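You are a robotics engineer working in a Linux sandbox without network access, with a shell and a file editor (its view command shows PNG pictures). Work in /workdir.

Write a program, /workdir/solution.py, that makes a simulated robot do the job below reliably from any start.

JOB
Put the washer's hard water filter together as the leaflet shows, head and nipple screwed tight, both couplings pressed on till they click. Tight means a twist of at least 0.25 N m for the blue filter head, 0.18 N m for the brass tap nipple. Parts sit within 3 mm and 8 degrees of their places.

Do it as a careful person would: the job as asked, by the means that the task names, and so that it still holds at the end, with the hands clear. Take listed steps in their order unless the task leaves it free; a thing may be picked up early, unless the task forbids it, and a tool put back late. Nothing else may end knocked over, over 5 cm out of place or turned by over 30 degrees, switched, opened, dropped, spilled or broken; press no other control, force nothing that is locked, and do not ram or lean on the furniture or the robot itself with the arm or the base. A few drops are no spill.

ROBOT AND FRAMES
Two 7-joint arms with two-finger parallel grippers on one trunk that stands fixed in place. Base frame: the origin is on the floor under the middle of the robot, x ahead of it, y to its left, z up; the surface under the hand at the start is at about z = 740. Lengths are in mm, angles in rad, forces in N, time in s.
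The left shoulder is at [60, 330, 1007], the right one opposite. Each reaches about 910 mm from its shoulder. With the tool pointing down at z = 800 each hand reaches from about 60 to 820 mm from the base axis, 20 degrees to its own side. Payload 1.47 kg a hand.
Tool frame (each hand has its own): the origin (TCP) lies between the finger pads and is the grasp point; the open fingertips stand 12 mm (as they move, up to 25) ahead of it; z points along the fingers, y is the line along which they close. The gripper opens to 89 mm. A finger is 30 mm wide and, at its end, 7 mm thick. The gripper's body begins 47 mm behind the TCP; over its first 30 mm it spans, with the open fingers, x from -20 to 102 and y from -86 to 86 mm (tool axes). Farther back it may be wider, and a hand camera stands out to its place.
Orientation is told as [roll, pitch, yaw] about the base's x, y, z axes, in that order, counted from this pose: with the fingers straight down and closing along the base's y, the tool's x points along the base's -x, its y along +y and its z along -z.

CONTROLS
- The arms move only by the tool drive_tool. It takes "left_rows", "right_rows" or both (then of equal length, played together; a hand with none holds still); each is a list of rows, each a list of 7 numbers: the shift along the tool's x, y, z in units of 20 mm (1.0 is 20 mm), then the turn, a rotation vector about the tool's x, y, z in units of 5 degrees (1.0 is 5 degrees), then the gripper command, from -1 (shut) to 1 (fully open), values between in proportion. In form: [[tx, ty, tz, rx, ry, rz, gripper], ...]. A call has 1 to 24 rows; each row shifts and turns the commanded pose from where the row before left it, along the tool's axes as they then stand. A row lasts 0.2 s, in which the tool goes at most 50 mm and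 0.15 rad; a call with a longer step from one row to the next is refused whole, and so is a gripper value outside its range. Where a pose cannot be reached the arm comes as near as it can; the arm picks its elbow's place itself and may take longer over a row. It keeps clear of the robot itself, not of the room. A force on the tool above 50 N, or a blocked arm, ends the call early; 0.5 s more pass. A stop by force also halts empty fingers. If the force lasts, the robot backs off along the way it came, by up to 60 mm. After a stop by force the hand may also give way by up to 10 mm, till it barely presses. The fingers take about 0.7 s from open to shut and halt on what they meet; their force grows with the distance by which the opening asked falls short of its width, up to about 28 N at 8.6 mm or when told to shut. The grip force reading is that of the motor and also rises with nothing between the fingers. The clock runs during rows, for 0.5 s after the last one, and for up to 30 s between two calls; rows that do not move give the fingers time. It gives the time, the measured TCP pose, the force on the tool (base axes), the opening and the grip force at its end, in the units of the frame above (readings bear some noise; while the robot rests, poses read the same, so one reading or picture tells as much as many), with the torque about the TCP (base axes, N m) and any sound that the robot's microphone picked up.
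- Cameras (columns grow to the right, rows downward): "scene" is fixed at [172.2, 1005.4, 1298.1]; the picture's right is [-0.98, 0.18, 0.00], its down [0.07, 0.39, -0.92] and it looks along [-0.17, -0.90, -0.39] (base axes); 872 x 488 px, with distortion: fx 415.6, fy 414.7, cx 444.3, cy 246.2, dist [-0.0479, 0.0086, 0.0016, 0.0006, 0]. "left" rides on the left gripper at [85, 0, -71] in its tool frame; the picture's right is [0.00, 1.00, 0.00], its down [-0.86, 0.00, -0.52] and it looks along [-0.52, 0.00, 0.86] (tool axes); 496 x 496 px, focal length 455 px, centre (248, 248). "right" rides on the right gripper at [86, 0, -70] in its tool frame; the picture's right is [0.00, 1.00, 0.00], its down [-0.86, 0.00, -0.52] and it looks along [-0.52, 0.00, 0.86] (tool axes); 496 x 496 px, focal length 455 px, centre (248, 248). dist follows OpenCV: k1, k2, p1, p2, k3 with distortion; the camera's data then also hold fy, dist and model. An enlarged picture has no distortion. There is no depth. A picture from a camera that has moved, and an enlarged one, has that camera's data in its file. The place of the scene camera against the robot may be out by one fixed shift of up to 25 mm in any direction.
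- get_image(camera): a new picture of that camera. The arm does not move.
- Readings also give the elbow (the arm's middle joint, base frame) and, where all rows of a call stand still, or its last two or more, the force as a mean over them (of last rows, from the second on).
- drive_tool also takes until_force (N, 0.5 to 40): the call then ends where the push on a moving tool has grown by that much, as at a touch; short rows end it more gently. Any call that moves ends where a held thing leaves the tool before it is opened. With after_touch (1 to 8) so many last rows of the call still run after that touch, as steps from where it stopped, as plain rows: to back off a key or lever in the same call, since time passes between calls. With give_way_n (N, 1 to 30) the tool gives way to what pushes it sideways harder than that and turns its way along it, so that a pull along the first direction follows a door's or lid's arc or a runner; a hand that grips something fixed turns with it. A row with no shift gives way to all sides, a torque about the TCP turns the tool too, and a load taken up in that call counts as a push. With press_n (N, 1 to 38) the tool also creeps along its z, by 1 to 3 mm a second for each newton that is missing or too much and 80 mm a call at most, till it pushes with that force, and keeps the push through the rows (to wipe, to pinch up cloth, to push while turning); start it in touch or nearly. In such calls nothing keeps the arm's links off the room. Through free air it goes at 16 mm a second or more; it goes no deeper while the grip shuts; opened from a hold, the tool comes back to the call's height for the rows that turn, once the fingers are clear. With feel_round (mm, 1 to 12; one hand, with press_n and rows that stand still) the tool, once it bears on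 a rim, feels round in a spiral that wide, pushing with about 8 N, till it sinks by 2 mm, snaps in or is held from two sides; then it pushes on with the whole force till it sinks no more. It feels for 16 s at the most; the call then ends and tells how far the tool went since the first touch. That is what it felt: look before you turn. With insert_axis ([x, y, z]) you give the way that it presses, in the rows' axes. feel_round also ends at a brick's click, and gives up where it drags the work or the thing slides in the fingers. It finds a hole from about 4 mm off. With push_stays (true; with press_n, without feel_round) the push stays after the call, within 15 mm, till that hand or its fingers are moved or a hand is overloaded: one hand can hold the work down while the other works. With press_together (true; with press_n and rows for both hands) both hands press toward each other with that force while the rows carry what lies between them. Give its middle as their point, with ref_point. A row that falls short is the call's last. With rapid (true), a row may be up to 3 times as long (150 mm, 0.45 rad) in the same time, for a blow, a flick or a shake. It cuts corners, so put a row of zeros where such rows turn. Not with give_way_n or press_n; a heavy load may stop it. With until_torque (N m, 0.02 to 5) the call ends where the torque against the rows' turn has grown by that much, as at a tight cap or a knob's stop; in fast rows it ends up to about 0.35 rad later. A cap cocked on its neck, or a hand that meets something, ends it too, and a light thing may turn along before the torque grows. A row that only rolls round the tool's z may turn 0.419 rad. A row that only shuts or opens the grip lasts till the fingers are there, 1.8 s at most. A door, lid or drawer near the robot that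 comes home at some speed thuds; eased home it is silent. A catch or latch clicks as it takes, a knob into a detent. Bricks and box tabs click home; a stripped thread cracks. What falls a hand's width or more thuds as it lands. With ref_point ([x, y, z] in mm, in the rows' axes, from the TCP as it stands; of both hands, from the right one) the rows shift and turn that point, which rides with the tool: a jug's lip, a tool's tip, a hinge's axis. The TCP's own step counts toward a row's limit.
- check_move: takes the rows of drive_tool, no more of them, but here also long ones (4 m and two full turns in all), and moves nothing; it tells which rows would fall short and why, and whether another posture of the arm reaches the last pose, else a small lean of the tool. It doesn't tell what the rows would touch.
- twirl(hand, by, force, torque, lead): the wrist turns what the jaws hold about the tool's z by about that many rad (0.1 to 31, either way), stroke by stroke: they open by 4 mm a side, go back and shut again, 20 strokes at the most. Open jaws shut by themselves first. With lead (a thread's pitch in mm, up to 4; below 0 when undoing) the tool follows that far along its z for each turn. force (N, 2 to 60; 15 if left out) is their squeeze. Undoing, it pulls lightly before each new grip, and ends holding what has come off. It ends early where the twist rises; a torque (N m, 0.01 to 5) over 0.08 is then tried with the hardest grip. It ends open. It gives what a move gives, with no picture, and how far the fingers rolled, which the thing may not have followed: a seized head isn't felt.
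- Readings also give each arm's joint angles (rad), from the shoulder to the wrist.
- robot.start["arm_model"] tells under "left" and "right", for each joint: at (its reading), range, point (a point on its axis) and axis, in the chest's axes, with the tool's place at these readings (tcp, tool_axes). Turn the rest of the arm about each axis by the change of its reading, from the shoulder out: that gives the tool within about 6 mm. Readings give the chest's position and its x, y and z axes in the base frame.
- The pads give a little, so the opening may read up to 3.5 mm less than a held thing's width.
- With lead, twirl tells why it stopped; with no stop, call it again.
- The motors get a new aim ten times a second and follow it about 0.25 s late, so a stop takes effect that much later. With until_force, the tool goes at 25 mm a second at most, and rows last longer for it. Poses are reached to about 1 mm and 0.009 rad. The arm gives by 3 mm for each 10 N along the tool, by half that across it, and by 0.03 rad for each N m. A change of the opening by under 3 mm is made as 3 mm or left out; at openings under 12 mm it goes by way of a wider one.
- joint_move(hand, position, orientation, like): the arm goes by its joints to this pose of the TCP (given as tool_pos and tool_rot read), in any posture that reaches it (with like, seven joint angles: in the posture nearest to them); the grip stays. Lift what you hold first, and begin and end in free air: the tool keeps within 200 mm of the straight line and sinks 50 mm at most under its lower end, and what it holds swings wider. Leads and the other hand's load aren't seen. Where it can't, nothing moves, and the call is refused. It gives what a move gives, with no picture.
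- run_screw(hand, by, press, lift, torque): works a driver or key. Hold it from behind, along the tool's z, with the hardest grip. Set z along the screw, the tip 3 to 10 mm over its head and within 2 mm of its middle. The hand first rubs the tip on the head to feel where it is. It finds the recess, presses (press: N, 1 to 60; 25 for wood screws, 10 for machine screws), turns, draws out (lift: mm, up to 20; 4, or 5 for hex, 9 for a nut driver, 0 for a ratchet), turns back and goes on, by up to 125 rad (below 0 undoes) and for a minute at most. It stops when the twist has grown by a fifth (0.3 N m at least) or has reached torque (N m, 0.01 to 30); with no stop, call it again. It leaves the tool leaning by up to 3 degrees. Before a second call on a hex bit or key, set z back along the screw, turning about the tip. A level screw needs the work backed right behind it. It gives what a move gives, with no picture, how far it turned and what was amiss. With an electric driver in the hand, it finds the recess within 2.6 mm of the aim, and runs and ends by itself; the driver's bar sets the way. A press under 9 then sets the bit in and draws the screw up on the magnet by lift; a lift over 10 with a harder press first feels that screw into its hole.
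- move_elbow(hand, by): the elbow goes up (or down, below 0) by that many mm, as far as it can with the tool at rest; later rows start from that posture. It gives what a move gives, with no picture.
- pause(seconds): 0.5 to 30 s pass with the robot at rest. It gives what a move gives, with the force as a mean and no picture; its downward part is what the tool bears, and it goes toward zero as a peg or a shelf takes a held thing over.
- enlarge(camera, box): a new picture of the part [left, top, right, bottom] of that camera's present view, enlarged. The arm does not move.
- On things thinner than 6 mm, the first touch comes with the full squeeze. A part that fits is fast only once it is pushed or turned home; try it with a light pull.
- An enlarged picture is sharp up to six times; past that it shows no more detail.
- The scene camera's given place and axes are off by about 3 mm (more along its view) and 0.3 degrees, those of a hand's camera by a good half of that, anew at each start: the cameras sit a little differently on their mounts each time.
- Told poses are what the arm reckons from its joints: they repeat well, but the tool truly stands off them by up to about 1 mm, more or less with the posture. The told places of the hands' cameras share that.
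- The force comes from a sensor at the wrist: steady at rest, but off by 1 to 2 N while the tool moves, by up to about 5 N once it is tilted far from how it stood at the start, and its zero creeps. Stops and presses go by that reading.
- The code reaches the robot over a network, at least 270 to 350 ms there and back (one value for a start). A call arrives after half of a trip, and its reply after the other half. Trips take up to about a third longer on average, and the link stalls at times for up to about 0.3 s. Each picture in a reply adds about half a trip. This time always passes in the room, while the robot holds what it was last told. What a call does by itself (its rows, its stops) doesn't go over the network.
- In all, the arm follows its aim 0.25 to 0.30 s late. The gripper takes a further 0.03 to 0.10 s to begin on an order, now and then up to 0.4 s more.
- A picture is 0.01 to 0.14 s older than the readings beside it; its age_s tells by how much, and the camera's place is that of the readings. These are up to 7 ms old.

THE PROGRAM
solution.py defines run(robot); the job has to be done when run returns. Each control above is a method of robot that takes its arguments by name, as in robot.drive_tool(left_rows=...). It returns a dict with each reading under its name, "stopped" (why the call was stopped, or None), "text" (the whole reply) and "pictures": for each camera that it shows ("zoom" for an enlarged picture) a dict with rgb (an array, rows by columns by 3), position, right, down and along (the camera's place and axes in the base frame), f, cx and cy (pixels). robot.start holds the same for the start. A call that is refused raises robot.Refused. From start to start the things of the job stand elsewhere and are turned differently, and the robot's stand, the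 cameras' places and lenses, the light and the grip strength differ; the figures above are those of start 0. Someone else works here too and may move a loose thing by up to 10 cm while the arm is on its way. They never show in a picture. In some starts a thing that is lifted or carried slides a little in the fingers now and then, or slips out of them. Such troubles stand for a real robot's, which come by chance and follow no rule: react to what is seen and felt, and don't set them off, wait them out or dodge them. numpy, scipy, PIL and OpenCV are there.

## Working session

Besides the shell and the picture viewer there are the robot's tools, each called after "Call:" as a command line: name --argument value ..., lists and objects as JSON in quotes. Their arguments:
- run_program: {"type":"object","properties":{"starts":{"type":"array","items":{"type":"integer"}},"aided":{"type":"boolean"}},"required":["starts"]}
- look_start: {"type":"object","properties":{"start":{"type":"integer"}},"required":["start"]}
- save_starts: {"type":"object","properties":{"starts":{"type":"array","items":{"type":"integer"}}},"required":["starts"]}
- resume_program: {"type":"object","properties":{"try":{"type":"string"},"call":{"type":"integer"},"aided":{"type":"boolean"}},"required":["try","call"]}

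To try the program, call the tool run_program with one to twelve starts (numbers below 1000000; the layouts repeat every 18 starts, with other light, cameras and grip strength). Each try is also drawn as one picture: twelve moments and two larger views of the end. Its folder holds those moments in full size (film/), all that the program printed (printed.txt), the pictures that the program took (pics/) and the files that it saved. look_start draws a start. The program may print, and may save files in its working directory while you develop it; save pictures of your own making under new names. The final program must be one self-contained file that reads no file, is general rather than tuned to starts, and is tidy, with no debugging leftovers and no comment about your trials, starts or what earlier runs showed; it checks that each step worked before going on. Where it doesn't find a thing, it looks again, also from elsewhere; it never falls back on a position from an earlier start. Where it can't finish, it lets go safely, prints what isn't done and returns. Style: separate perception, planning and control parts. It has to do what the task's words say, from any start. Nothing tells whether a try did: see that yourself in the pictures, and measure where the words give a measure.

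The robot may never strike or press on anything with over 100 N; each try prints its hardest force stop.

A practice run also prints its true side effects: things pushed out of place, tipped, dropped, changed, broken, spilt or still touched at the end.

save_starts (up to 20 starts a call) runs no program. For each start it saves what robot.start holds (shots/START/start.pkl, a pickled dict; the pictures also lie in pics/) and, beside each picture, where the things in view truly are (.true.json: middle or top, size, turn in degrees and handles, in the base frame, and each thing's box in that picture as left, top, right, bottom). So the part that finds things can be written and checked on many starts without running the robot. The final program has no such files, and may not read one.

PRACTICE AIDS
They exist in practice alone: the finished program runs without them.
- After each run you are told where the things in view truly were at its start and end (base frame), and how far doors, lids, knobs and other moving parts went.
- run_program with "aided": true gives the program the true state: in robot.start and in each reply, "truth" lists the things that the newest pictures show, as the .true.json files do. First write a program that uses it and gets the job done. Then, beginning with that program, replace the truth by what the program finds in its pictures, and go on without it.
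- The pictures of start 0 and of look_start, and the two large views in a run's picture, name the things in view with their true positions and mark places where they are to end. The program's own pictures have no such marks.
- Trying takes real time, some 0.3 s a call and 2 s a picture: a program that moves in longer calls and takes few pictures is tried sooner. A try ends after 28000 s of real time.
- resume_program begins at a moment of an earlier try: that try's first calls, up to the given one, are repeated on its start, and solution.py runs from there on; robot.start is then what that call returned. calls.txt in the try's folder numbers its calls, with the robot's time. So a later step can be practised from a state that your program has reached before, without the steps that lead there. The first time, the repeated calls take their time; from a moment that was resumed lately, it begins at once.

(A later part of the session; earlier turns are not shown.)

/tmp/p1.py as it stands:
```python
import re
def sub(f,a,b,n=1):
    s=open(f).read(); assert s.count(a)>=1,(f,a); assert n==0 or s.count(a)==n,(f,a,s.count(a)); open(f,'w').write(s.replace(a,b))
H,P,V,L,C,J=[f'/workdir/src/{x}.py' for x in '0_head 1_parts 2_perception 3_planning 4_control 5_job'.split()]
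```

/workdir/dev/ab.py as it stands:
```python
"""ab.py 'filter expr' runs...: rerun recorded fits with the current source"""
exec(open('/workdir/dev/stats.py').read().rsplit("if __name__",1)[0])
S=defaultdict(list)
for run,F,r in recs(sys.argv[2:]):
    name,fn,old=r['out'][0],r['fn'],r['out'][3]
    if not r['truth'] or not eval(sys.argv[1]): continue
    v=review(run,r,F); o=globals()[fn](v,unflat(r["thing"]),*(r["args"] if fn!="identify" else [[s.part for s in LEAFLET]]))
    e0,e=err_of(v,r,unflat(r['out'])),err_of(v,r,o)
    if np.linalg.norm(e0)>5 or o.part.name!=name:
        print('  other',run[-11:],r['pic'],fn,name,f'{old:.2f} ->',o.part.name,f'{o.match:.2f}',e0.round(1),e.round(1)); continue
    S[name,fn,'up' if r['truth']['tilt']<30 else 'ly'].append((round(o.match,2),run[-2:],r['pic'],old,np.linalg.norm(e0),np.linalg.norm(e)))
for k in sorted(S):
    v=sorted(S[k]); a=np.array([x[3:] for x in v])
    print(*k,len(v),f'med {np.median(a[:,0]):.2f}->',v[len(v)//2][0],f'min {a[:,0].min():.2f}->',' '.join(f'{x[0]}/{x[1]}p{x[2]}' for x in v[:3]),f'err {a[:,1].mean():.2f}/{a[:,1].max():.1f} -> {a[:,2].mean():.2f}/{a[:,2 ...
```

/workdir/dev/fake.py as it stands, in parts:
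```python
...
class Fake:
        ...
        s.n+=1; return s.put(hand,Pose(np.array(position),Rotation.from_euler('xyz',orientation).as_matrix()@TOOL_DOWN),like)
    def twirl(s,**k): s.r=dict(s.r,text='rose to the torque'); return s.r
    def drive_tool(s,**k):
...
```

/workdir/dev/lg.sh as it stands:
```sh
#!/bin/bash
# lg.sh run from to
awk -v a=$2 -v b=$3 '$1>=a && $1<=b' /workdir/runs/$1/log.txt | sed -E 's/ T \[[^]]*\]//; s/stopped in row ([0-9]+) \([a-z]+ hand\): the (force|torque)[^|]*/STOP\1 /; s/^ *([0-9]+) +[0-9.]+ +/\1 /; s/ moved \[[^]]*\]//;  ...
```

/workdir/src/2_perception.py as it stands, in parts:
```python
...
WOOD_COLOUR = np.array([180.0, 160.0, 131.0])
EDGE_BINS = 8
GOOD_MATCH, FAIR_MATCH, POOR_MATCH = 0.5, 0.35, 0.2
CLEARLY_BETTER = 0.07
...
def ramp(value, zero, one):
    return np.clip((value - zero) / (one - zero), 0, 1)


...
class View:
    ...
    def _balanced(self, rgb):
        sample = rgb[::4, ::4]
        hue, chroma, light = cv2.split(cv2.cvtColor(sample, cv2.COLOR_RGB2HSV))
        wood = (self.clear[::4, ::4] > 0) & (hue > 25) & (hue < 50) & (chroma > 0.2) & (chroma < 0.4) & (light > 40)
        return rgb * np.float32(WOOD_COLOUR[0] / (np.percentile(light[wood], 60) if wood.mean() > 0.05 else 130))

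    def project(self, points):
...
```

```bash
cd /workdir; cat > /tmp/e.py <<'E'
exec(open('/tmp/p1.py').read())
sub(V,'''        return rgb * np.float32(WOOD_COLOUR[0] / (np.percentile(light[wood], 60) if wood.mean() > 0.05 else 130))
''','''        trust = ramp(wood.mean(), 0.03, 0.3)
        brightness = USUAL_BRIGHTNESS + (trust * (np.percentile(light[wood], 60) - USUAL_BRIGHTNESS) if trust else 0.0)
        return rgb * np.float32(WOOD_COLOUR[0] / brightness)
''')
sub(V,'''EDGE_BINS = 8
''','''USUAL_BRIGHTNESS = 128.0  # of the wood in a picture
EDGE_BINS = 8
''')
E
python3 /tmp/e.py; (python3 dev/ab.py "fn=='fit_landmark'" '029_*' > /tmp/f0 & python3 dev/ab.py "fn=='fit_in_hand'" '029_*' > /tmp/f1; wait); cat /tmp/f0 /tmp/f1; W=190 dev/lg.sh 029_start47 314 326
```

```text
filter head fit_landmark up 45 med 0.79-> 0.79 min 0.68-> 0.68/40p80 0.71/42p75 0.72/42p77 err 0.92/1.5 -> 0.92/1.5
rod fit_landmark up 215 med 0.78-> 0.78 min 0.05-> 0.06/41p66 0.57/47p32 0.61/40p43 err 1.18/4.7 -> 1.19/7.6
spigot fit_landmark up 14 med 0.66-> 0.66 min 0.64-> 0.64/40p106 0.64/56p95 0.65/39p96 err 0.78/1.3 -> 0.78/1.3
tap nipple fit_landmark up 37 med 0.78-> 0.78 min 0.68-> 0.68/42p93 0.69/46p96 0.69/46p102 err 0.83/1.7 -> 0.83/1.7
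filter head fit_in_hand up 12 med 0.64-> 0.64 min 0.60-> 0.6/45p63 0.62/39p57 0.62/43p60 err 1.04/1.7 -> 1.04/1.7
green divider fit_in_hand up 12 med 0.51-> 0.51 min 0.48-> 0.48/45p48 0.48/46p45 0.49/44p43 err 0.92/1.7 -> 0.92/1.7
grey coupling fit_in_hand ly 11 med 0.54-> 0.54 min 0.45-> 0.45/48p96 0.48/39p91 0.51/44p95 err 1.10/2.9 -> 1.10/2.9
grey coupling fit_in_hand up 14 med 0.47-> 0.49 min 0.38-> 0.38/54p104 0.4/54p101 0.47/56p96 err 0.94/1.4 -> 0.93/1.4
orange cartridge fit_in_hand up 12 med 0.71-> 0.71 min 0.57-> 0.57/41p53 0.62/44p48 0.63/43p50 err 0.80/1.2 -> 0.80/1.2
screen washer fit_in_hand up 12 med 0.39-> 0.39 min 0.36-> 0.36/54p71 0.37/45p72 0.38/44p69 err 0.98/1.6 -> 0.98/1.6
sealing ring fit_in_hand up 12 med 0.57-> 0.57 min 0.46-> 0.46/39p52 0.5/45p58 0.54/56p52 err 1.14/1.8 -> 1.14/1.8
steel strainer fit_in_hand up 12 med 0.41-> 0.42 min 0.36-> 0.36/44p33 0.37/45p33 0.4/42p38 err 1.25/2.1 -> 1.25/2.1
tap nipple fit_in_hand ly 14 med 0.68-> 0.68 min 0.61-> 0.61/54p75 0.62/40p72 0.64/47p75 err 1.23/2.4 -> 1.23/2.4
tap nipple fit_in_hand up 11 med 0.71-> 0.71 min 0.66-> 0.66/39p73 0.67/47p78 0.69/40p81 err 0.87/1.4 -> 0.87/1.4
white cartridge fit_in_hand up 13 med 0.44-> 0.44 min 0.25-> 0.25/42p47 0.28/54p40 0.28/54p42 err 0.78/1.3 -> 0.78/1.3
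yellow coupling fit_in_hand ly 15 med 0.42-> 0.57 min 0.28-> 0.47/56p81 0.5/40p89 0.51/43p84 err 1.15/3.4 -> 1.15/3.4
yellow coupling fit_in_hand up 22 med 0.36-> 0.53 min 0.15-> 0.5/42p94 0.51/46p97 0.51/46p100 err 0.78/2.0 -> 0.78/2.0
314 R rows10 g44 f5 [428.9, -199.7, 769.6] h40 l50 F [0.2, 0.1, 1.0] o 44.4 
315 R rows1 g15 [428.6, -199.9, 769.4] h40 l50 F [-0.1, -0.1, 1.1] o 26.0 
316 R rows3 g15 [428.7, -199.8, 798.1] h40 l50 F [-0.2, 0.2, 0.9] o 26.0 
317 fit_in_hand p86 yellow coupling m0.59 at [ 435.1 -194.1 780.2] tilt 99.8 h-140 err [-0.9 -0.1 0.2] true tilt 100
317 SET_DOWN right yellow coupling@[ 440. -180. 765.5] t14 h120
317 REFUSED joint_move right [ 448.4 -194.5 804.1] [ 0. -36. 120.] [0.1 0.3 0. 2.2 0.7 1. 0.7] it found no way there; nothing moved
318 R joint [428.5, -199.7, 835.5] h40 l50 dq0.09 F [-0.2, 0.5, 1.2] o 26.0 
318 REFUSED joint_move right [ 448.4 -194.5 804.1] [ 0. -36. 120.] [0.1 0.3 0. 2.2 0.7 1. 0.7] it found no way there; nothing moved
318 REFUSED joint_move right [ 448.4 -194.5 835. ] [ 0. -36. 120.] [0.1 0.2 0. 2.2 0.6 1.1 0.7] it found no way there; nothing moved
319 R joint [428.5, -200.0, 875.1] h40 l50 dq0.02 F [-0.4, 0.2, 1.0] o 26.0 
319 REFUSED joint_move right [ 448.4 -194.5 804.1] [ 0. -36. 120.] [0.1 0.3 0. 2.2 0.7 1. 0.7] it found no way there; nothing moved
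319 REFUSED joint_move right [ 448.4 -194.5 875. ] [ 0. -36. 120.] [0.1 0.1 0. 2.2 0.6 1.2 0.8] it found no way there; nothing moved
319 REFUSED joint_move right [ 448.4 -194.5 925. ] [ 0. -36. 120.] [0. 0.1 0. 2.1 0.6 1.3 0.8] it found no way there; nothing moved
319 TROUBLE NoWay no clear way for the right hand
319 MAKE_SAFE
320 R rows6 g15 f15 [396.7, -226.3, 910.1] h40 l50 F [-0.5, 0.3, 1.2] o 26.0 
320 SET_DOWN right yellow coupling@[ 460. -220. 752.] t100 h-60
321 R joint [465.3, -228.1, 798.1] h120 l50 dq0.02 F [-0.1, 1.0, 0.3] o 26.0 
322 R rows13 g15 f3.5 [465.2, -228.1, 769.9] h120 l50 F [0.4, 0.4, 0.8] o 26.0 stopped in row 10 
323 R rows1 g44 [465.2, -228.1, 769.9] h120 l50 F [0.4, 0.7, 0.6] o 43.9 
324 R rows7 g44 [493.4, -277.6, 817.9] h120 l50 F [0.1, 0.4, 0.5] o 43.9 
324 FIT yellow coupling
324 STATION_BOWL
324 TAKE right yellow coupling cost 4.3
325 R joint [485.3, -262.7, 832.6] h-60 l35 dq0.04 F [0.1, 0.7, 0.5] o 43.9 
326 recheck p87 yellow coupling m0.74 at [ 460. -219.2 752.1] tilt 99.5 h-60 err [0. 0.8 0.1] true tilt 100
```

```bash
cd /workdir; cat dev/build.sh; python3 - <<'E'
s=open('/workdir/dev/fake.py').read()
s=s.replace("    def twirl(s,**k)","    def pause(s,**k): return s.r\n    def twirl(s,**k)")
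open('/workdir/dev/fake.py','w').write(s)
E
python3 dev/fake.py "[8,10]" | cut -c1-200; dev/build.sh 9
```

```text
#!/bin/bash
# usage: build.sh [tries]  (no argument: the clean program)
cd /workdir; cat src/[0-5]_*.py > solution.py
if [ -n "$1" ]; then cat dev/trace.py >> solution.py; echo "_TRIES = $1" >> solution.py; fi
python3 -c "import ast,sys; ast.parse(open('/workdir/solution.py').read())" && wc -l solution.py
8 OK  15s jm91 st[ 500. -120.]75 bowl:l0/5 stee:r0/0 whit:r0/0 gree:r0/2 oran:r0/0 seal:l0/0 head:r0/0 scre:r0/2 tap:r20/5 tap:r30/3 tap:r0/0 yell:r10/2 yell:r30/4 yell:r0/0 grey:r55/8 grey:r12/11 
10 OK  16s jm99 st[ 440. -140.]75 bowl:l0/9 stee:r0/0 whit:l0/1 gree:l0/2 oran:l0/0 seal:r0/0 head:r0/0 scre:r0/0 tap:r20/5 tap:r30/2 tap:r0/0 yell:r30/5 yell:r0/0 grey:r21/13 grey:r30/3 grey:r12/11 
2276 solution.py
```

Call:
run_program --starts '[98,100,103,104,105,106,107,109,113,115,117,119]' --aided true

```text
start 98: the program ran to its end; ended at 945 s after 406 calls; force stops 0; side effects: none; picture: runs/031_start98/film.png
truly, at the start (base frame, mm): clear filter bowl middle [521.0, -107.0, 791.0], turned -37.0 degrees; steel strainer middle [558.0, 8.0, 746.0], turned 129.0 degrees; white pleated cartridge middle [495.0, 92.0, 758.0], turned 153.0 degrees; green divider middle [734.0, -261.0, 746.0], turned -144.0 degrees; orange descaler cartridge middle [668.0, -148.0, 753.0], turned 153.0 degrees; black sealing ring middle [622.0, 102.0, 755.0], turned -98.0 degrees; red screen washer middle [744.0, -356.0, 747.0], turned -15.0 degrees; blue filter head middle [631.0, -274.0, 755.0], turned 87.0 degrees; brass tap nipple middle [756.0, -174.0, 754.0], turned -119.0 degrees; yellow hose coupling middle [738.0, -93.0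, 752.0], turned 1.0 degrees; grey hose coupling middle [506.0, -295.0, 752.0], turned -115.0 degrees; wooden ring rest middle [622.0, 102.0, 746.0], turned -98.0 degrees
truly, at the end (base frame, mm): clear filter bowl middle [508.0, -101.0, 791.0], turned 76.0 degrees; steel strainer middle [502.0, -120.0, 758.0], turned 157.0 degrees; white pleated cartridge middle [503.0, -120.0, 782.0], turned -168.0 degrees; green divider middle [503.0, -120.0, 806.0], turned -138.0 degrees; orange descaler cartridge middle [503.0, -120.0, 825.0], turned 153.0 degrees; black sealing ring middle [503.0, -120.0, 828.0], turned -110.0 degrees; blue filter head middle [503.0, -120.0, 846.0], turned 79.0 degrees; brass tap nipple middle [503.0, -120.0, 872.0], turned 69.0 degrees; yellow hose coupling middle [503.0, -120.0, 898.0], turned 103.0 degrees; grey hose coupling middle [516.0, -66.0, 775.0], turned 180.0 degrees
Trying again: the yellow coupling has slipped.
The filter is put together.

start 100: the program ran to its end; ended at 1111 s after 492 calls; force stops 0; side effects: none; picture: runs/031_start100/film.png
truly, at the start (base frame, mm): clear filter bowl middle [637.0, 179.0, 791.0], turned 166.0 degrees; steel strainer middle [435.0, 157.0, 746.0], turned -30.0 degrees; white pleated cartridge middle [535.0, -108.0, 758.0], turned 129.0 degrees; green divider middle [412.0, -24.0, 746.0], turned 111.0 degrees; orange descaler cartridge middle [494.0, -12.0, 753.0], turned 57.0 degrees; black sealing ring middle [635.0, -16.0, 755.0], turned -104.0 degrees; red screen washer middle [463.0, 73.0, 747.0], turned -126.0 degrees; blue filter head middle [623.0, -174.0, 755.0], turned -144.0 degrees; brass tap nipple middle [459.0, -262.0, 754.0], turned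 17.0 degrees; yellow hose coupling middle [588.0, -357.0, 752.0], turned -156.0 degrees; grey hose coupling middle [575.0, -436.0, 752.0], turned -104.0 degrees; wooden ring rest middle [635.0, -16.0, 746.0], turned -104.0 degrees; leaflet middle [841.0, -114.0, 873.0], turned -82.0 degrees
truly, at the end (base frame, mm): clear filter bowl middle [441.0, -125.0, 791.0], turned 54.0 degrees; steel strainer middle [429.0, -140.0, 758.0], turned -40.0 degrees; white pleated cartridge middle [430.0, -141.0, 782.0], turned 106.0 degrees; green divider middle [430.0, -141.0, 806.0], turned 108.0 degrees; orange descaler cartridge middle [430.0, -141.0, 825.0], turned 53.0 degrees; black sealing ring middle [429.0, -141.0, 828.0], turned -106.0 degrees; red screen washer middle [429.0, -140.0, 857.0], turned -128.0 degrees; blue filter head middle [429.0, -141.0, 846.0], turned -162.0 degrees; brass tap nipple middle [429.0, -141.0, 872.0], turned 70.0 degrees; yellow hose coupling middle [429.0, -141.0, 898.0], turned 101.0 degrees; grey hose coupling middle [462.0, -96.0, 775.0], turned 157.0 degrees
The filter is put together.

start 103: the program ran to its end; ended at 700 s after 335 calls; force stops 0; side effects: none; picture: runs/031_start103/film.png
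truly, at the start (base frame, mm): clear filter bowl middle [562.0, -154.0, 791.0], turned 52.0 degrees; steel strainer middle [626.0, 74.0, 746.0], turned 143.0 degrees; white pleated cartridge middle [524.0, 90.0, 758.0], turned -138.0 degrees; green divider middle [354.0, 16.0, 746.0], turned 86.0 degrees; orange descaler cartridge middle [349.0, -229.0, 753.0], turned 37.0 degrees; black sealing ring middle [554.0, -28.0, 755.0], turned -115.0 degrees; red screen washer middle [564.0, -266.0, 747.0], turned 65.0 degrees; blue filter head middle [396.0, -52.0, 755.0], turned -176.0 degrees; brass tap nipple middle [480.0, -402.0, 754.0], turned 15.0 degrees; yellow hose coupling middle [685.0, -410.0, 752.0], turned 24.0 degrees; grey hose coupling middle [580.0, -358.0, 752.0], turned -119.0 degrees; wooden ring rest middle [554.0, -28.0, 746.0], turned -115.0 degrees; leaflet middle [797.0, -148.0, 873.0], turned -87.0 degrees; white guide roller middle [590.0, 370.0, 748.0], turned -90.0 degrees
truly, at the end (base frame, mm): clear filter bowl middle [420.0, 137.0, 791.0], turned 67.0 degrees; steel strainer middle [413.0, 118.0, 758.0], turned 144.0 degrees; white pleated cartridge middle [412.0, 118.0, 782.0], turned -147.0 degrees; green divider middle [412.0, 118.0, 806.0], turned 86.0 degrees; orange descaler cartridge middle [412.0, 118.0, 825.0], turned 26.0 degrees; black sealing ring middle [460.0, 155.0, 756.0], turned 16.0 degrees; red screen washer middle [564.0, -266.0, 747.0], turned 65.0 degrees; blue filter head middle [396.0, -52.0, 755.0], turned -176.0 degrees; brass tap nipple middle [480.0, -402.0, 754.0], turned 15.0 degrees; yellow hose coupling middle [685.0, -410.0, 752.0], turned 24.0 degrees; grey hose coupling middle [580.0, -358.0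, 752.0], turned -119.0 degrees
Trying again: the sealing ring has slipped.
Trying again: the sealing ring has slipped.
Trying again: the sealing ring sat askew.
Trying again: the sealing ring has slipped.
Trying again: the fingers missed the sealing ring.
Trying again: the sealing ring is not on its seat.
Trying again: the fingers missed the sealing ring.
Trying again: the fingers missed the sealing ring.
Trying again: the fingers missed the sealing ring.
Giving up: too many tries.
Not fitted: sealing ring, filter head, screen washer, tap nipple, yellow coupling, grey coupling.

start 104: the program ran to its end; ended at 1041 s after 453 calls; force stops 0; side effects: none; picture: runs/031_start104/film.png
truly, at the start (base frame, mm): clear filter bowl middle [363.0, -96.0, 791.0], turned -15.0 degrees; steel strainer middle [439.0, -242.0, 746.0], turned -74.0 degrees; white pleated cartridge middle [355.0, -5.0, 758.0], turned 7.0 degrees; green divider middle [508.0, -163.0, 746.0], turned -20.0 degrees; orange descaler cartridge middle [482.0, -54.0, 753.0], turned -169.0 degrees; black sealing ring middle [630.0, 86.0, 755.0], turned -117.0 degrees; red screen washer middle [581.0, -204.0, 747.0], turned -148.0 degrees; blue filter head middle [627.0, -280.0, 755.0], turned -86.0 degrees; brass tap nipple middle [608.0, -106.0, 754.0], turned -15.0 degrees; yellow hose coupling middle [335.0, -396.0, 752.0], turned -118.0 degrees; grey hose coupling middle [370.0, -199.0, 752.0], turned 150.0 degrees; wooden ring rest middle [630.0, 86.0, 746.0], turned -117.0 degrees
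truly, at the end (base frame, mm): clear filter bowl middle [444.0, 92.0, 791.0], turned 70.0 degrees; steel strainer middle [437.0, 73.0, 758.0], turned -76.0 degrees; white pleated cartridge middle [437.0, 73.0, 782.0], turned -3.0 degrees; green divider middle [437.0, 73.0, 806.0], turned -16.0 degrees; orange descaler cartridge middle [437.0, 73.0, 825.0], turned 180.0 degrees; black sealing ring middle [437.0, 73.0, 828.0], turned -114.0 degrees; blue filter head middle [437.0, 74.0, 846.0], turned -105.0 degrees; brass tap nipple middle [437.0, 74.0, 872.0], turned -98.0 degrees; yellow hose coupling middle [437.0, 73.0, 898.0], turned -102.0 degrees; grey hose coupling middle [456.0, 126.0, 775.0], turned 6.0 degrees
Trying again: no clear way for the right hand.
The filter is put together.

start 105: the program ran to its end; ended at 1078 s after 489 calls; force stops 0; side effects: none; picture: runs/031_start105/film.png
truly, at the start (base frame, mm): clear filter bowl middle [563.0, -153.0, 791.0], turned 83.0 degrees; steel strainer middle [388.0, -145.0, 746.0], turned 91.0 degrees; white pleated cartridge middle [531.0, 224.0, 758.0], turned 39.0 degrees; green divider middle [407.0, -210.0, 746.0], turned -133.0 degrees; orange descaler cartridge middle [652.0, -81.0, 753.0], turned -39.0 degrees; black sealing ring middle [646.0, 10.0, 755.0], turned -61.0 degrees; red screen washer middle [510.0, -366.0, 747.0], turned 88.0 degrees; blue filter head middle [425.0, -47.0, 755.0], turned -168.0 degrees; brass tap nipple middle [640.0, -240.0, 754.0], turned -24.0 degrees; yellow hose coupling middle [506.0, -305.0, 752.0], turned -113.0 degrees; grey hose coupling middle [645.0, -316.0, 752.0], turned -40.0 degrees; wooden ring rest middle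 [646.0, 10.0, 746.0], turned -61.0 degrees
truly, at the end (base frame, mm): clear filter bowl middle [445.0, 101.0, 791.0], turned 76.0 degrees; steel strainer middle [441.0, 81.0, 758.0], turned 84.0 degrees; white pleated cartridge middle [440.0, 82.0, 782.0], turned 41.0 degrees; green divider middle [441.0, 82.0, 806.0], turned -136.0 degrees; orange descaler cartridge middle [440.0, 81.0, 825.0], turned -43.0 degrees; black sealing ring middle [441.0, 82.0, 828.0], turned -60.0 degrees; blue filter head middle [440.0, 81.0, 846.0], turned -174.0 degrees; grey hose coupling middle [454.0, 136.0, 775.0], turned 33.0 degrees
The filter is put together.

start 106: the program ran to its end; ended at 1078 s after 469 calls; force stops 0; side effects: none; picture: runs/031_start106/film.png
truly, at the start (base frame, mm): clear filter bowl middle [569.0, -373.0, 791.0], turned -110.0 degrees; steel strainer middle [374.0, -199.0, 746.0], turned 130.0 degrees; white pleated cartridge middle [378.0, 74.0, 758.0], turned -22.0 degrees; green divider middle [295.0, -79.0, 746.0], turned -161.0 degrees; orange descaler cartridge middle [486.0, -158.0, 753.0], turned -66.0 degrees; black sealing ring middle [480.0, 33.0, 755.0], turned -94.0 degrees; red screen washer middle [356.0, -317.0, 747.0], turned -84.0 degrees; blue filter head middle [421.0, -69.0, 755.0], turned 68.0 degrees; brass tap nipple middle [282.0, -387.0, 754.0], turned -13.0 degrees; yellow hose coupling middle [440.0, -272.0, 752.0], turned -65.0 degrees; grey hose coupling middle [528.0, -52.0, 752.0], turned -144.0 degrees; wooden ring rest middle [480.0, 33.0, 746.0], turned -94.0 degrees
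truly, at the end (base frame, mm): clear filter bowl middle [349.0, 203.0, 791.0], turned 76.0 degrees; steel strainer middle [344.0, 183.0, 758.0], turned 78.0 degrees; white pleated cartridge middle [344.0, 183.0, 782.0], turned -22.0 degrees; green divider middle [344.0, 183.0, 806.0], turned -153.0 degrees; orange descaler cartridge middle [345.0, 183.0, 825.0], turned -66.0 degrees; black sealing ring middle [344.0, 184.0, 828.0], turned -106.0 degrees; blue filter head middle [344.0, 183.0, 846.0], turned 61.0 degrees; brass tap nipple middle [344.0, 183.0, 872.0], turned -66.0 degrees; yellow hose coupling middle [344.0, 183.0, 898.0], turned 105.0 degrees; grey hose coupling middle [358.0, 238.0, 775.0], turned -14.0 degrees; white guide roller middle [540.0, 520.0, 748.0], turned -90.0 degrees; white guide roller middle [540.0, 470.0, 748.0], turned -90.0 degrees; white guide roller middle [540.0, 420.0, 748.0], turned -90.0 degrees
Trying again: no clear way for the right hand.
Trying again: the fingers missed the sealing ring.
Trying again: the fingers missed the sealing ring.
Trying again: the fingers missed the sealing ring.
Trying again: no clear way for the right hand.
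The filter is put together.

start 107: the program ran to its end; ended at 938 s after 392 calls; force stops 0; side effects: none; picture: runs/031_start107/film.png
truly, at the start (base frame, mm): clear filter bowl middle [402.0, -53.0, 791.0], turned -22.0 degrees; steel strainer middle [407.0, -204.0, 746.0], turned -70.0 degrees; white pleated cartridge middle [397.0, 179.0, 758.0], turned 128.0 degrees; green divider middle [495.0, 106.0, 746.0], turned 16.0 degrees; orange descaler cartridge middle [634.0, -99.0, 753.0], turned -28.0 degrees; black sealing ring middle [583.0, 34.0, 755.0], turned -98.0 degrees; red screen washer middle [604.0, -272.0, 747.0], turned -65.0 degrees; blue filter head middle [527.0, -403.0, 755.0], turned 49.0 degrees; brass tap nipple middle [476.0, -263.0, 754.0], turned -26.0 degrees; yellow hose coupling middle [557.0, -186.0, 752.0], turned 151.0 degrees; grey hose coupling middle [556.0, -114.0, 752.0], turned -76.0 degrees; wooden ring rest middle [583.0, 34.0, 746.0], turned -98.0 degrees
truly, at the end (base frame, mm): clear filter bowl middle [410.0, 16.0, 791.0], turned 79.0 degrees; steel strainer middle [405.0, -4.0, 758.0], turned -79.0 degrees; white pleated cartridge middle [406.0, -4.0, 782.0], turned 136.0 degrees; green divider middle [405.0, -4.0, 806.0], turned 24.0 degrees; orange descaler cartridge middle [405.0, -4.0, 825.0], turned -23.0 degrees; black sealing ring middle [406.0, -5.0, 828.0], turned -98.0 degrees; blue filter head middle [406.0, -4.0, 846.0], turned 42.0 degrees; brass tap nipple middle [406.0, -4.0, 872.0], turned 116.0 degrees; yellow hose coupling middle [406.0, -4.0, 898.0], turned 80.0 degrees; grey hose coupling middle [417.0, 51.0, 775.0], turned -178.0 degrees
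Trying again: the filter bowl is not where it was.
The filter is put together.

start 109: the program ran to its end; ended at 906 s after 398 calls; force stops 0; side effects: none; picture: runs/031_start109/film.png
truly, at the start (base frame, mm): clear filter bowl middle [410.0, -29.0, 791.0], turned 119.0 degrees; steel strainer middle [657.0, -140.0, 746.0], turned -144.0 degrees; white pleated cartridge middle [466.0, 210.0, 758.0], turned -83.0 degrees; green divider middle [405.0, -309.0, 746.0], turned -61.0 degrees; orange descaler cartridge middle [448.0, 105.0, 753.0], turned 14.0 degrees; black sealing ring middle [554.0, 54.0, 755.0], turned -90.0 degrees; red screen washer middle [561.0, -92.0, 747.0], turned -81.0 degrees; blue filter head middle [521.0, -156.0, 755.0], turned -173.0 degrees; brass tap nipple middle [390.0, -167.0, 754.0], turned -122.0 degrees; yellow hose coupling middle [489.0, -326.0, 752.0], turned -106.0 degrees; grey hose coupling middle [615.0, -241.0, 752.0], turned -144.0 degrees; wooden ring rest middle [554.0, 54.0, 746.0], turned -90.0 degrees
truly, at the end (base frame, mm): clear filter bowl middle [449.0, -22.0, 791.0], turned 73.0 degrees; steel strainer middle [443.0, -42.0, 758.0], turned -150.0 degrees; white pleated cartridge middle [443.0, -41.0, 782.0], turned -89.0 degrees; green divider middle [443.0, -42.0, 806.0], turned -65.0 degrees; orange descaler cartridge middle [443.0, -42.0, 825.0], turned 4.0 degrees; black sealing ring middle [443.0, -42.0, 828.0], turned -90.0 degrees; red screen washer middle [443.0, -42.0, 857.0], turned -78.0 degrees; blue filter head middle [443.0, -41.0, 846.0], turned 178.0 degrees; brass tap nipple middle [443.0, -41.0, 872.0], turned 12.0 degrees; yellow hose coupling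 middle [443.0, -41.0, 898.0], turned 89.0 degrees; grey hose coupling middle [459.0, 13.0, 775.0], turned 177.0 degrees
The filter is put together.

start 113: the program ran to its end; ended at 1088 s after 459 calls; force stops 0; side effects: none; picture: runs/031_start113/film.png
truly, at the start (base frame, mm): clear filter bowl middle [700.0, -211.0, 791.0], turned -115.0 degrees; steel strainer middle [650.0, 156.0, 746.0], turned -124.0 degrees; white pleated cartridge middle [703.0, 90.0, 758.0], turned 7.0 degrees; green divider middle [539.0, -118.0, 746.0], turned -80.0 degrees; orange descaler cartridge middle [646.0, 245.0, 753.0], turned -144.0 degrees; black sealing ring middle [754.0, -6.0, 755.0], turned -72.0 degrees; red screen washer middle [563.0, -384.0, 747.0], turned 87.0 degrees; blue filter head middle [615.0, -41.0, 755.0], turned 134.0 degrees; brass tap nipple middle [500.0, -218.0, 754.0], turned 157.0 degrees; yellow hose coupling middle [605.0, -133.0, 752.0], turned -81.0 degrees; grey hose coupling middle [603.0, -428.0, 752.0], turned -145.0 degrees; wooden ring rest middle [754.0, -6.0, 746.0], turned -72.0 degrees
truly, at the end (base frame, mm): clear filter bowl middle [525.0, 62.0, 791.0], turned 71.0 degrees; steel strainer middle [519.0, 44.0, 758.0], turned -148.0 degrees; white pleated cartridge middle [519.0, 44.0, 782.0], turned 7.0 degrees; green divider middle [518.0, 43.0, 806.0], turned -85.0 degrees; orange descaler cartridge middle [518.0, 43.0, 825.0], turned -146.0 degrees; black sealing ring middle [519.0, 43.0, 828.0], turned -28.0 degrees; blue filter head middle [519.0, 43.0, 846.0], turned 123.0 degrees; yellow hose coupling middle [519.0, 43.0, 898.0], turned 101.0 degrees; grey hose coupling middle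 [537.0, 96.0, 775.0], turned 71.0 degrees
Trying again: no clear way for the right hand.
Trying again: the yellow coupling has slipped.
The filter is put together.

start 115: the program ran to its end; ended at 1000 s after 424 calls; force stops 0; side effects: none; picture: runs/031_start115/film.png
truly, at the start (base frame, mm): clear filter bowl middle [551.0, -101.0, 791.0], turned 41.0 degrees; steel strainer middle [428.0, -184.0, 746.0], turned 60.0 degrees; white pleated cartridge middle [589.0, 191.0, 758.0], turned -177.0 degrees; green divider middle [382.0, 59.0, 746.0], turned -66.0 degrees; orange descaler cartridge middle [669.0, -173.0, 753.0], turned 135.0 degrees; black sealing ring middle [717.0, 7.0, 755.0], turned -120.0 degrees; red screen washer middle [373.0, -126.0, 747.0], turned 120.0 degrees; blue filter head middle [537.0, 30.0, 755.0], turned 124.0 degrees; brass tap nipple middle [748.0, -89.0, 754.0], turned 107.0 degrees; yellow hose coupling middle [558.0, -245.0, 752.0], turned 148.0 degrees; grey hose coupling middle [549.0, -403.0, 752.0], turned 104.0 degrees; wooden ring rest middle [717.0, 7.0, 746.0], turned -120.0 degrees
truly, at the end (base frame, mm): clear filter bowl middle [445.0, -40.0, 791.0], turned 74.0 degrees; steel strainer middle [440.0, -59.0, 758.0], turned 59.0 degrees; white pleated cartridge middle [440.0, -59.0, 782.0], turned -178.0 degrees; green divider middle [439.0, -58.0, 806.0], turned -71.0 degrees; orange descaler cartridge middle [439.0, -59.0, 825.0], turned 134.0 degrees; black sealing ring middle [440.0, -59.0, 828.0], turned -115.0 degrees; red screen washer middle [440.0, -59.0, 857.0], turned 120.0 degrees; blue filter head middle [440.0, -59.0, 846.0], turned 109.0 degrees; brass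 tap nipple middle [440.0, -59.0, 872.0], turned 18.0 degrees; yellow hose coupling middle [440.0, -59.0, 898.0], turned 143.0 degrees; grey hose coupling middle [455.0, -5.0, 775.0], turned 150.0 degrees
Trying again: the fingers missed the filter bowl.
Trying again: the filter bowl is not where it was.
Trying again: the yellow coupling has slipped.
The filter is put together.

start 117: the program ran to its end; ended at 886 s after 377 calls; force stops 0; side effects: none; picture: runs/031_start117/film.png
truly, at the start (base frame, mm): clear filter bowl middle [474.0, -361.0, 791.0], turned 57.0 degrees; steel strainer middle [448.0, 104.0, 746.0], turned 106.0 degrees; white pleated cartridge middle [400.0, -25.0, 758.0], turned 108.0 degrees; green divider middle [521.0, -232.0, 746.0], turned -121.0 degrees; orange descaler cartridge middle [585.0, 201.0, 753.0], turned -41.0 degrees; black sealing ring middle [607.0, 67.0, 755.0], turned -74.0 degrees; red screen washer middle [454.0, 17.0, 747.0], turned -67.0 degrees; blue filter head middle [615.0, -146.0, 755.0], turned 11.0 degrees; brass tap nipple middle [543.0, -75.0, 754.0], turned 125.0 degrees; yellow hose coupling middle [407.0, -156.0, 752.0], turned 172.0 degrees; grey hose coupling middle [527.0, -170.0, 752.0], turned -109.0 degrees; wooden ring rest middle [607.0, 67.0, 746.0], turned -74.0 degrees
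truly, at the end (base frame, mm): clear filter bowl middle [389.0, 191.0, 791.0], turned 76.0 degrees; steel strainer middle [385.0, 172.0, 758.0], turned 103.0 degrees; white pleated cartridge middle [385.0, 171.0, 782.0], turned 106.0 degrees; green divider middle [385.0, 171.0, 806.0], turned -108.0 degrees; orange descaler cartridge middle [385.0, 171.0, 825.0], turned -43.0 degrees; black sealing ring middle [385.0, 172.0, 828.0], turned -74.0 degrees; red screen washer middle [384.0, 171.0, 857.0], turned -61.0 degrees; blue filter head middle [385.0, 171.0, 846.0], turned -2.0 degrees; brass tap nipple middle [385.0, 171.0, 872.0], turned -41.0 degrees; yellow hose coupling middle [385.0, 171.0, 898.0], turned 104.0 degrees; grey hose coupling middle [398.0, 226.0, 775.0], turned 122.0 degrees
The filter is put together.

start 119: the program ran to its end; ended at 1023 s after 452 calls; force stops 0; side effects: none; picture: runs/031_start119/film.png
truly, at the start (base frame, mm): clear filter bowl middle [349.0, -226.0, 791.0], turned 73.0 degrees; steel strainer middle [267.0, -239.0, 746.0], turned -102.0 degrees; white pleated cartridge middle [553.0, -189.0, 758.0], turned 146.0 degrees; green divider middle [369.0, -92.0, 746.0], turned -137.0 degrees; orange descaler cartridge middle [469.0, -84.0, 753.0], turned -89.0 degrees; black sealing ring middle [569.0, -9.0, 755.0], turned -90.0 degrees; red screen washer middle [353.0, -395.0, 747.0], turned -34.0 degrees; blue filter head middle [555.0, -413.0, 755.0], turned -121.0 degrees; brass tap nipple middle [412.0, -336.0, 754.0], turned 72.0 degrees; yellow hose coupling middle [436.0, -194.0, 752.0], turned 163.0 degrees; grey hose coupling middle [282.0, -346.0, 752.0], turned 144.0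 degrees; wooden ring rest middle [569.0, -9.0, 746.0], turned -90.0 degrees; leaflet middle [755.0, -161.0, 873.0], turned -90.0 degrees
truly, at the end (base frame, mm): clear filter bowl middle [446.0, 53.0, 791.0], turned 72.0 degrees; steel strainer middle [439.0, 34.0, 758.0], turned -15.0 degrees; white pleated cartridge middle [440.0, 34.0, 782.0], turned 149.0 degrees; green divider middle [440.0, 34.0, 806.0], turned -80.0 degrees; orange descaler cartridge middle [439.0, 34.0, 825.0], turned -89.0 degrees; black sealing ring middle [440.0, 33.0, 828.0], turned -83.0 degrees; blue filter head middle [440.0, 34.0, 846.0], turned -132.0 degrees; brass tap nipple middle [440.0, 34.0, 872.0], turned 47.0 degrees; yellow hose coupling middle [440.0, 34.0, 898.0], turned 132.0 degrees; grey hose coupling middle [457.0, 87.0, 775.0], turned 118.0 degrees; white guide roller middle [540.0, 420.0, 748.0], turned -90.0 degrees
Trying again: no clear way for the left hand.
Trying again: no clear way for the right hand.
The filter is put together.
```

```bash
cd /workdir; grep -nE "TROUBLE|TAKE |TAKE_OFF|SEAT|SET_DOWN|sealing ring m|left the tool|thud" runs/031_start103/log.txt | sed -n '/sealing/,$p' | sed -E 's/ T \[[^]]*\]//; s/ moved \[[^]]*\]//; s/^[0-9]+: *//; s/  +/ /g' | awk '$1>130' | cut -c1-170
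```

```text
144 271.9 TAKE left sealing ring cost 0.2
148 282.1 recheck p50 sealing ring m0.75 at [553.5 -27.4 755.5] tilt 0.0 h-0 err [-0.5 0.6 0.5] true tilt 0
152 290.6 SEAT left sealing ring
155 292.8 fit_in_hand p52 sealing ring m0.53 at [408.1 118.6 906.4] tilt 0.0 h0 err [ 0.1 0.6 -0.6] true tilt 2
166 313.9 fit_height p54 sealing ring m0.50 at [407.3 116.4 842. ] tilt 0.2 h75 err [-0.7 0.4 5. ] true tilt 15
166 313.9 fit_caught p54 sealing ring m0.66 at [407.2 118.2 836.6] tilt 18.1 h120 err [-0.8 2.2 -0.4] true tilt 15
166 313.9 TAKE_OFF sealing ring sealing ring@[407.2 118.2 836.6] t18 h120
173 332.0 L rows3 g5 [419.2, 98.2, 874.9] h-150 l0 F [0.2, 0.4, 0.0] o 4.1 stopped in row 3 (left hand): the held thing left the tool; the commanded pose is now the measu
173 332.0 TROUBLE Trouble the sealing ring has slipped
179 340.0 fit_height p56 sealing ring m0.47 at [409.7 121.9 837.4] tilt 0.9 h65 err [ 0.7 -0.1 0.4] true tilt 15
179 340.0 fit_caught p56 sealing ring m0.78 at [409.6 122.1 837.5] tilt 14.9 h120 err [0.6 0.1 0.5] true tilt 15
179 340.0 TAKE_OFF sealing ring sealing ring@[409.6 122.1 837.5] t15 h120
186 355.6 L rows3 g5 [421.0, 102.1, 874.7] h-150 l0 F [0.2, 0.2, 0.0] o 4.1 stopped in row 3 (left hand): the held thing left the tool; the commanded pose is now the meas
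186 355.6 TROUBLE Trouble the sealing ring has slipped
192 366.7 fit_height p58 sealing ring m0.41 at [411.6 121.8 830. ] tilt 0.9 h65 err [-0.4 -0.2 -8. ] true tilt 20
192 366.7 fit_caught p58 sealing ring m0.76 at [411.8 120.6 837. ] tilt 21.5 h120 err [-0.2 -1.4 -1. ] true tilt 20
192 366.7 TAKE_OFF sealing ring sealing ring@[411.8 120.6 837. ] t22 h120
202 387.4 fit_in_hand p59 sealing ring m0.61 at [411.9 121. 885.9] tilt 18.3 h120 err [-0.1 1. 0.9] true tilt 19
202 387.4 SET_DOWN left sealing ring@[600. 180. 742.5] t0 h90
207 397.4 TROUBLE Trouble the sealing ring sat askew
208 400.4 TAKE left sealing ring cost 0.7
210 405.0 recheck p60 sealing ring m0.82 at [599.4 179.9 742.5] tilt 0.0 h-0 err [-0.6 0.9 0.5] true tilt 0
214 413.5 SEAT left sealing ring
217 415.4 fit_in_hand p62 sealing ring m0.22 at [411.3 121.8 906.9] tilt 0.2 h5 err [-51.7 -37.2 144.9] true tilt 131
218 417.3 L rows5 g5 f6 [413.3, 98.5, 927.7] h5 l0 F [-0.1, 0.1, -0.4] o 3.5 stopped in row 1 (left hand): the held thing left the tool; the commanded pose is now the mea
218 417.3 TROUBLE Trouble the sealing ring has slipped
229 436.9 identify p66 sealing ring m0.38 at [461.2 158.7 742.5] tilt 0.0 h-0 err [ 1.2 3.7 -13.5] true tilt 149
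249 495.8 identify p75 sealing ring m0.39 at [456.3 149.1 742.5] tilt 0.0 h0 err [ -3.7 -5.9 -13.5] true tilt 149
252 501.5 fit_height p77 sealing ring m0.32 at [412.3 118.9 832. ] tilt 0.3 h67 err [-47.7 -36.1 76. ] true tilt 149
252 501.5 fit_caught p77 sealing ring m0.00 at [410.7 121.2 836.6] tilt 21.7 h-180 err [-49.3 -33.8 80.6] true tilt 149
255 507.6 fit_height p79 sealing ring m0.38 at [411.7 118.6 837.3] tilt 0.8 h67 err [-48.3 -36.4 81.3] true tilt 149
255 507.6 fit_caught p79 sealing ring m0.00 at [411.2 116.3 837.2] tilt 21.9 h-90 err [-48.8 -38.7 81.2] true tilt 149
255 507.6 TAKE_OFF sealing ring sealing ring@[411.7 118.6 837.3] t1 h67
261 523.8 TROUBLE Trouble the fingers missed the sealing ring
266 530.7 fit_height p81 sealing ring m0.31 at [411.9 119. 832.4] tilt 0.4 h67 err [-48.1 -36. 76.4] true tilt 149
266 530.7 fit_caught p81 sealing ring m0.00 at [412.2 122.6 836.8] tilt 25.0 h30 err [-47.8 -32.4 80.8] true tilt 149
269 533.4 fit_height p83 sealing ring m0.32 at [412.9 119.7 832.5] tilt 0.1 h67 err [-47.1 -35.3 76.5] true tilt 149
269 533.4 fit_caught p83 sealing ring m0.00 at [411.4 121.6 837.3] tilt 20.5 h60 err [-48.6 -33.4 81.3] true tilt 149
269 533.4 TROUBLE Trouble the sealing ring is not on its seat
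300 619.2 fit_height p97 sealing ring m0.38 at [412.3 118.9 837.3] tilt 0.7 h67 err [-47.7 -36.1 81.3] true tilt 149
300 619.2 fit_caught p97 sealing ring m0.00 at [411.7 116.6 837.3] tilt 22.2 h-90 err [-48.3 -38.4 81.3] true tilt 149
300 619.2 TAKE_OFF sealing ring sealing ring@[412.3 118.9 837.3] t1 h67
307 636.2 TROUBLE Trouble the fingers missed the sealing ring
312 642.8 fit_height p99 sealing ring m0.40 at [412.4 119. 838.1] tilt 0.3 h66 err [-47.6 -36. 82.1] true tilt 149
312 642.8 fit_caught p99 sealing ring m0.00 at [411.2 121.9 837.8] tilt 21.2 h60 err [-48.8 -33.1 81.8] true tilt 149
312 642.8 TAKE_OFF sealing ring sealing ring@[412.4 119. 838.1] t0 h66
319 660.3 TROUBLE Trouble the fingers missed the sealing ring
324 668.8 fit_height p101 sealing ring m0.31 at [413.3 119.4 832.8] tilt 0.3 h67 err [-46.7 -35.6 76.8] true tilt 149
324 668.8 fit_caught p101 sealing ring m0.00 at [411.4 121.5 837.2] tilt 20.3 h60 err [-48.6 -33.5 81.2] true tilt 149
327 674.9 fit_height p103 sealing ring m0.38 at [412.1 118.6 837.4] tilt 0.8 h67 err [-47.9 -36.4 81.4] true tilt 149
327 674.9 fit_caught p103 sealing ring m0.00 at [410.7 116.3 837.6] tilt 21.6 h-90 err [-49.3 -38.7 81.6] true tilt 149
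327 674.9 TAKE_OFF sealing ring sealing ring@[412.1 118.6 837.4] t1 h67
333 691.2 TROUBLE Trouble the fingers missed the sealing ring
```

```bash
cd /workdir; grep -B7 -E "missed the sealing" runs/031_start106/log.txt | sed -E 's/ T \[[^]]*\]//; s/ moved \[[^]]*\]//; s/  +/ /g' | cut -c1-170; echo; grep -B7 -A1 -E "missed the filter bowl" runs/031_start115/log.txt | sed -E 's/ T \[[^]]*\]//; s/ moved \[[^]]*\]//; s/  +/ /g' | cut -c1-170
```

```text
 178 360.6 R joint [430.3, -199.8, 1059.6] h80 l0 dq0.01 F [0.0, -0.6, 0.2] o 88.7 
 179 363.1 R joint [280.3, -365.6, 1079.9] h80 l0 dq0.04 F [0.3, -0.4, 0.2] o 88.7 
 180 365.7 L joint [357.8, 163.1, 942.3] h-135 l0 dq0.00 F [0.3, -0.1, 0.4] o 21.2 
 181 367.1 R pause [280.2, -365.5, 1079.9] h80 l0 F [0.2, -0.5, 0.1] o 88.7 
 182 368.2 L rows1 g21 [357.4, 163.4, 927.7] h-135 l0 F [0.0, -0.3, 0.6] o 21.2 
 183 372.1 L rows10 g21 f5 [358.1, 163.4, 867.2] h-135 l0 F [0.1, -0.4, 0.3] o 21.2 
 184 373.5 L rows1 g5 [358.1, 163.4, 867.2] h-135 l0 F [0.1, -0.2, 0.4] o 4.9 
 184 373.5 TROUBLE Trouble the fingers missed the sealing ring
--
 189 383.0 TAKE_OFF sealing ring sealing ring@[342.6 183. 836.7] t19 h180
 190 386.4 L rows1 g21 [333.2, 287.1, 932.9] h94 l24 F [0.0, -0.1, 0.2] o 20.9 
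 191 390.1 L joint [365.4, 183.0, 942.4] h-90 l0 dq0.02 F [0.0, -0.6, 0.2] o 20.9 
 192 391.5 R pause [280.2, -365.5, 1079.9] h80 l0 F [0.1, -0.3, 0.2] o 88.7 
 193 392.6 L rows1 g21 [365.7, 183.0, 927.7] h-90 l0 F [0.1, -0.4, 0.1] o 20.9 
 194 396.6 L rows10 g21 f5 [365.7, 183.0, 867.5] h-90 l0 F [0.2, -0.3, 0.1] o 20.9 
 195 397.9 L rows1 g5 [365.7, 182.9, 867.8] h-90 l0 F [0.4, -0.3, 0.4] o 5.2 
 195 397.9 TROUBLE Trouble the fingers missed the sealing ring
--
 200 406.5 TAKE_OFF sealing ring sealing ring@[343. 180.6 836.9] t0 h76
 201 409.7 L rows1 g21 [351.5, 287.2, 933.2] h86 l24 F [-0.1, -0.1, 0.0] o 20.3 
 202 414.1 L joint [359.6, 164.2, 942.2] h-135 l0 dq0.04 F [-0.3, 0.0, 0.2] o 20.3 
 203 415.5 R pause [280.2, -365.5, 1079.9] h80 l0 F [0.0, -0.3, 0.1] o 88.7 
 204 416.9 L rows1 g21 [359.1, 164.3, 927.5] h-135 l0 F [-0.1, -0.5, 0.7] o 20.3 
 205 420.8 L rows10 g21 f5 [359.4, 164.0, 867.8] h-135 l0 F [-0.2, -0.3, 0.6] o 20.3 
 206 422.2 L rows1 g5 [359.5, 163.9, 867.9] h-135 l0 F [-0.4, -0.2, 0.6] o 5.2 
 206 422.2 TROUBLE Trouble the fingers missed the sealing ring

 26 71.7 TAKE right filter bowl cost 4.8
 27 80.6 R rows1 g79 [513.3, -260.7, 1171.0] h165 l7 F [0.3, -0.5, 0.1] o 78.9 
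 28 86.2 R joint [532.8, -113.0, 910.5] h-45 l0 dq0.02 F [-0.1, 0.1, 0.0] o 78.9 
 29 86.2 recheck p19 filter bowl m0.64 at [ 533. -114. 791.] tilt 0.0 h40 err [-2.9 0.1 0. ] true tilt 0 yaw 41.0
 30 88.1 R rows1 g79 [533.4, -113.7, 896.0] h-46 l0 F [0.3, 0.2, -0.3] o 78.9 
 31 92.1 R rows10 g79 f5 [533.1, -114.0, 835.7] h-46 l0 F [0.1, -0.1, -0.1] o 78.9 
 32 93.6 R rows1 g44 [533.1, -114.0, 835.9] h-46 l0 F [0.4, -0.1, 0.3] o 44.0 
 32 93.6 TROUBLE Trouble the fingers missed the filter bowl
 32 93.6 MAKE_SAFE
```

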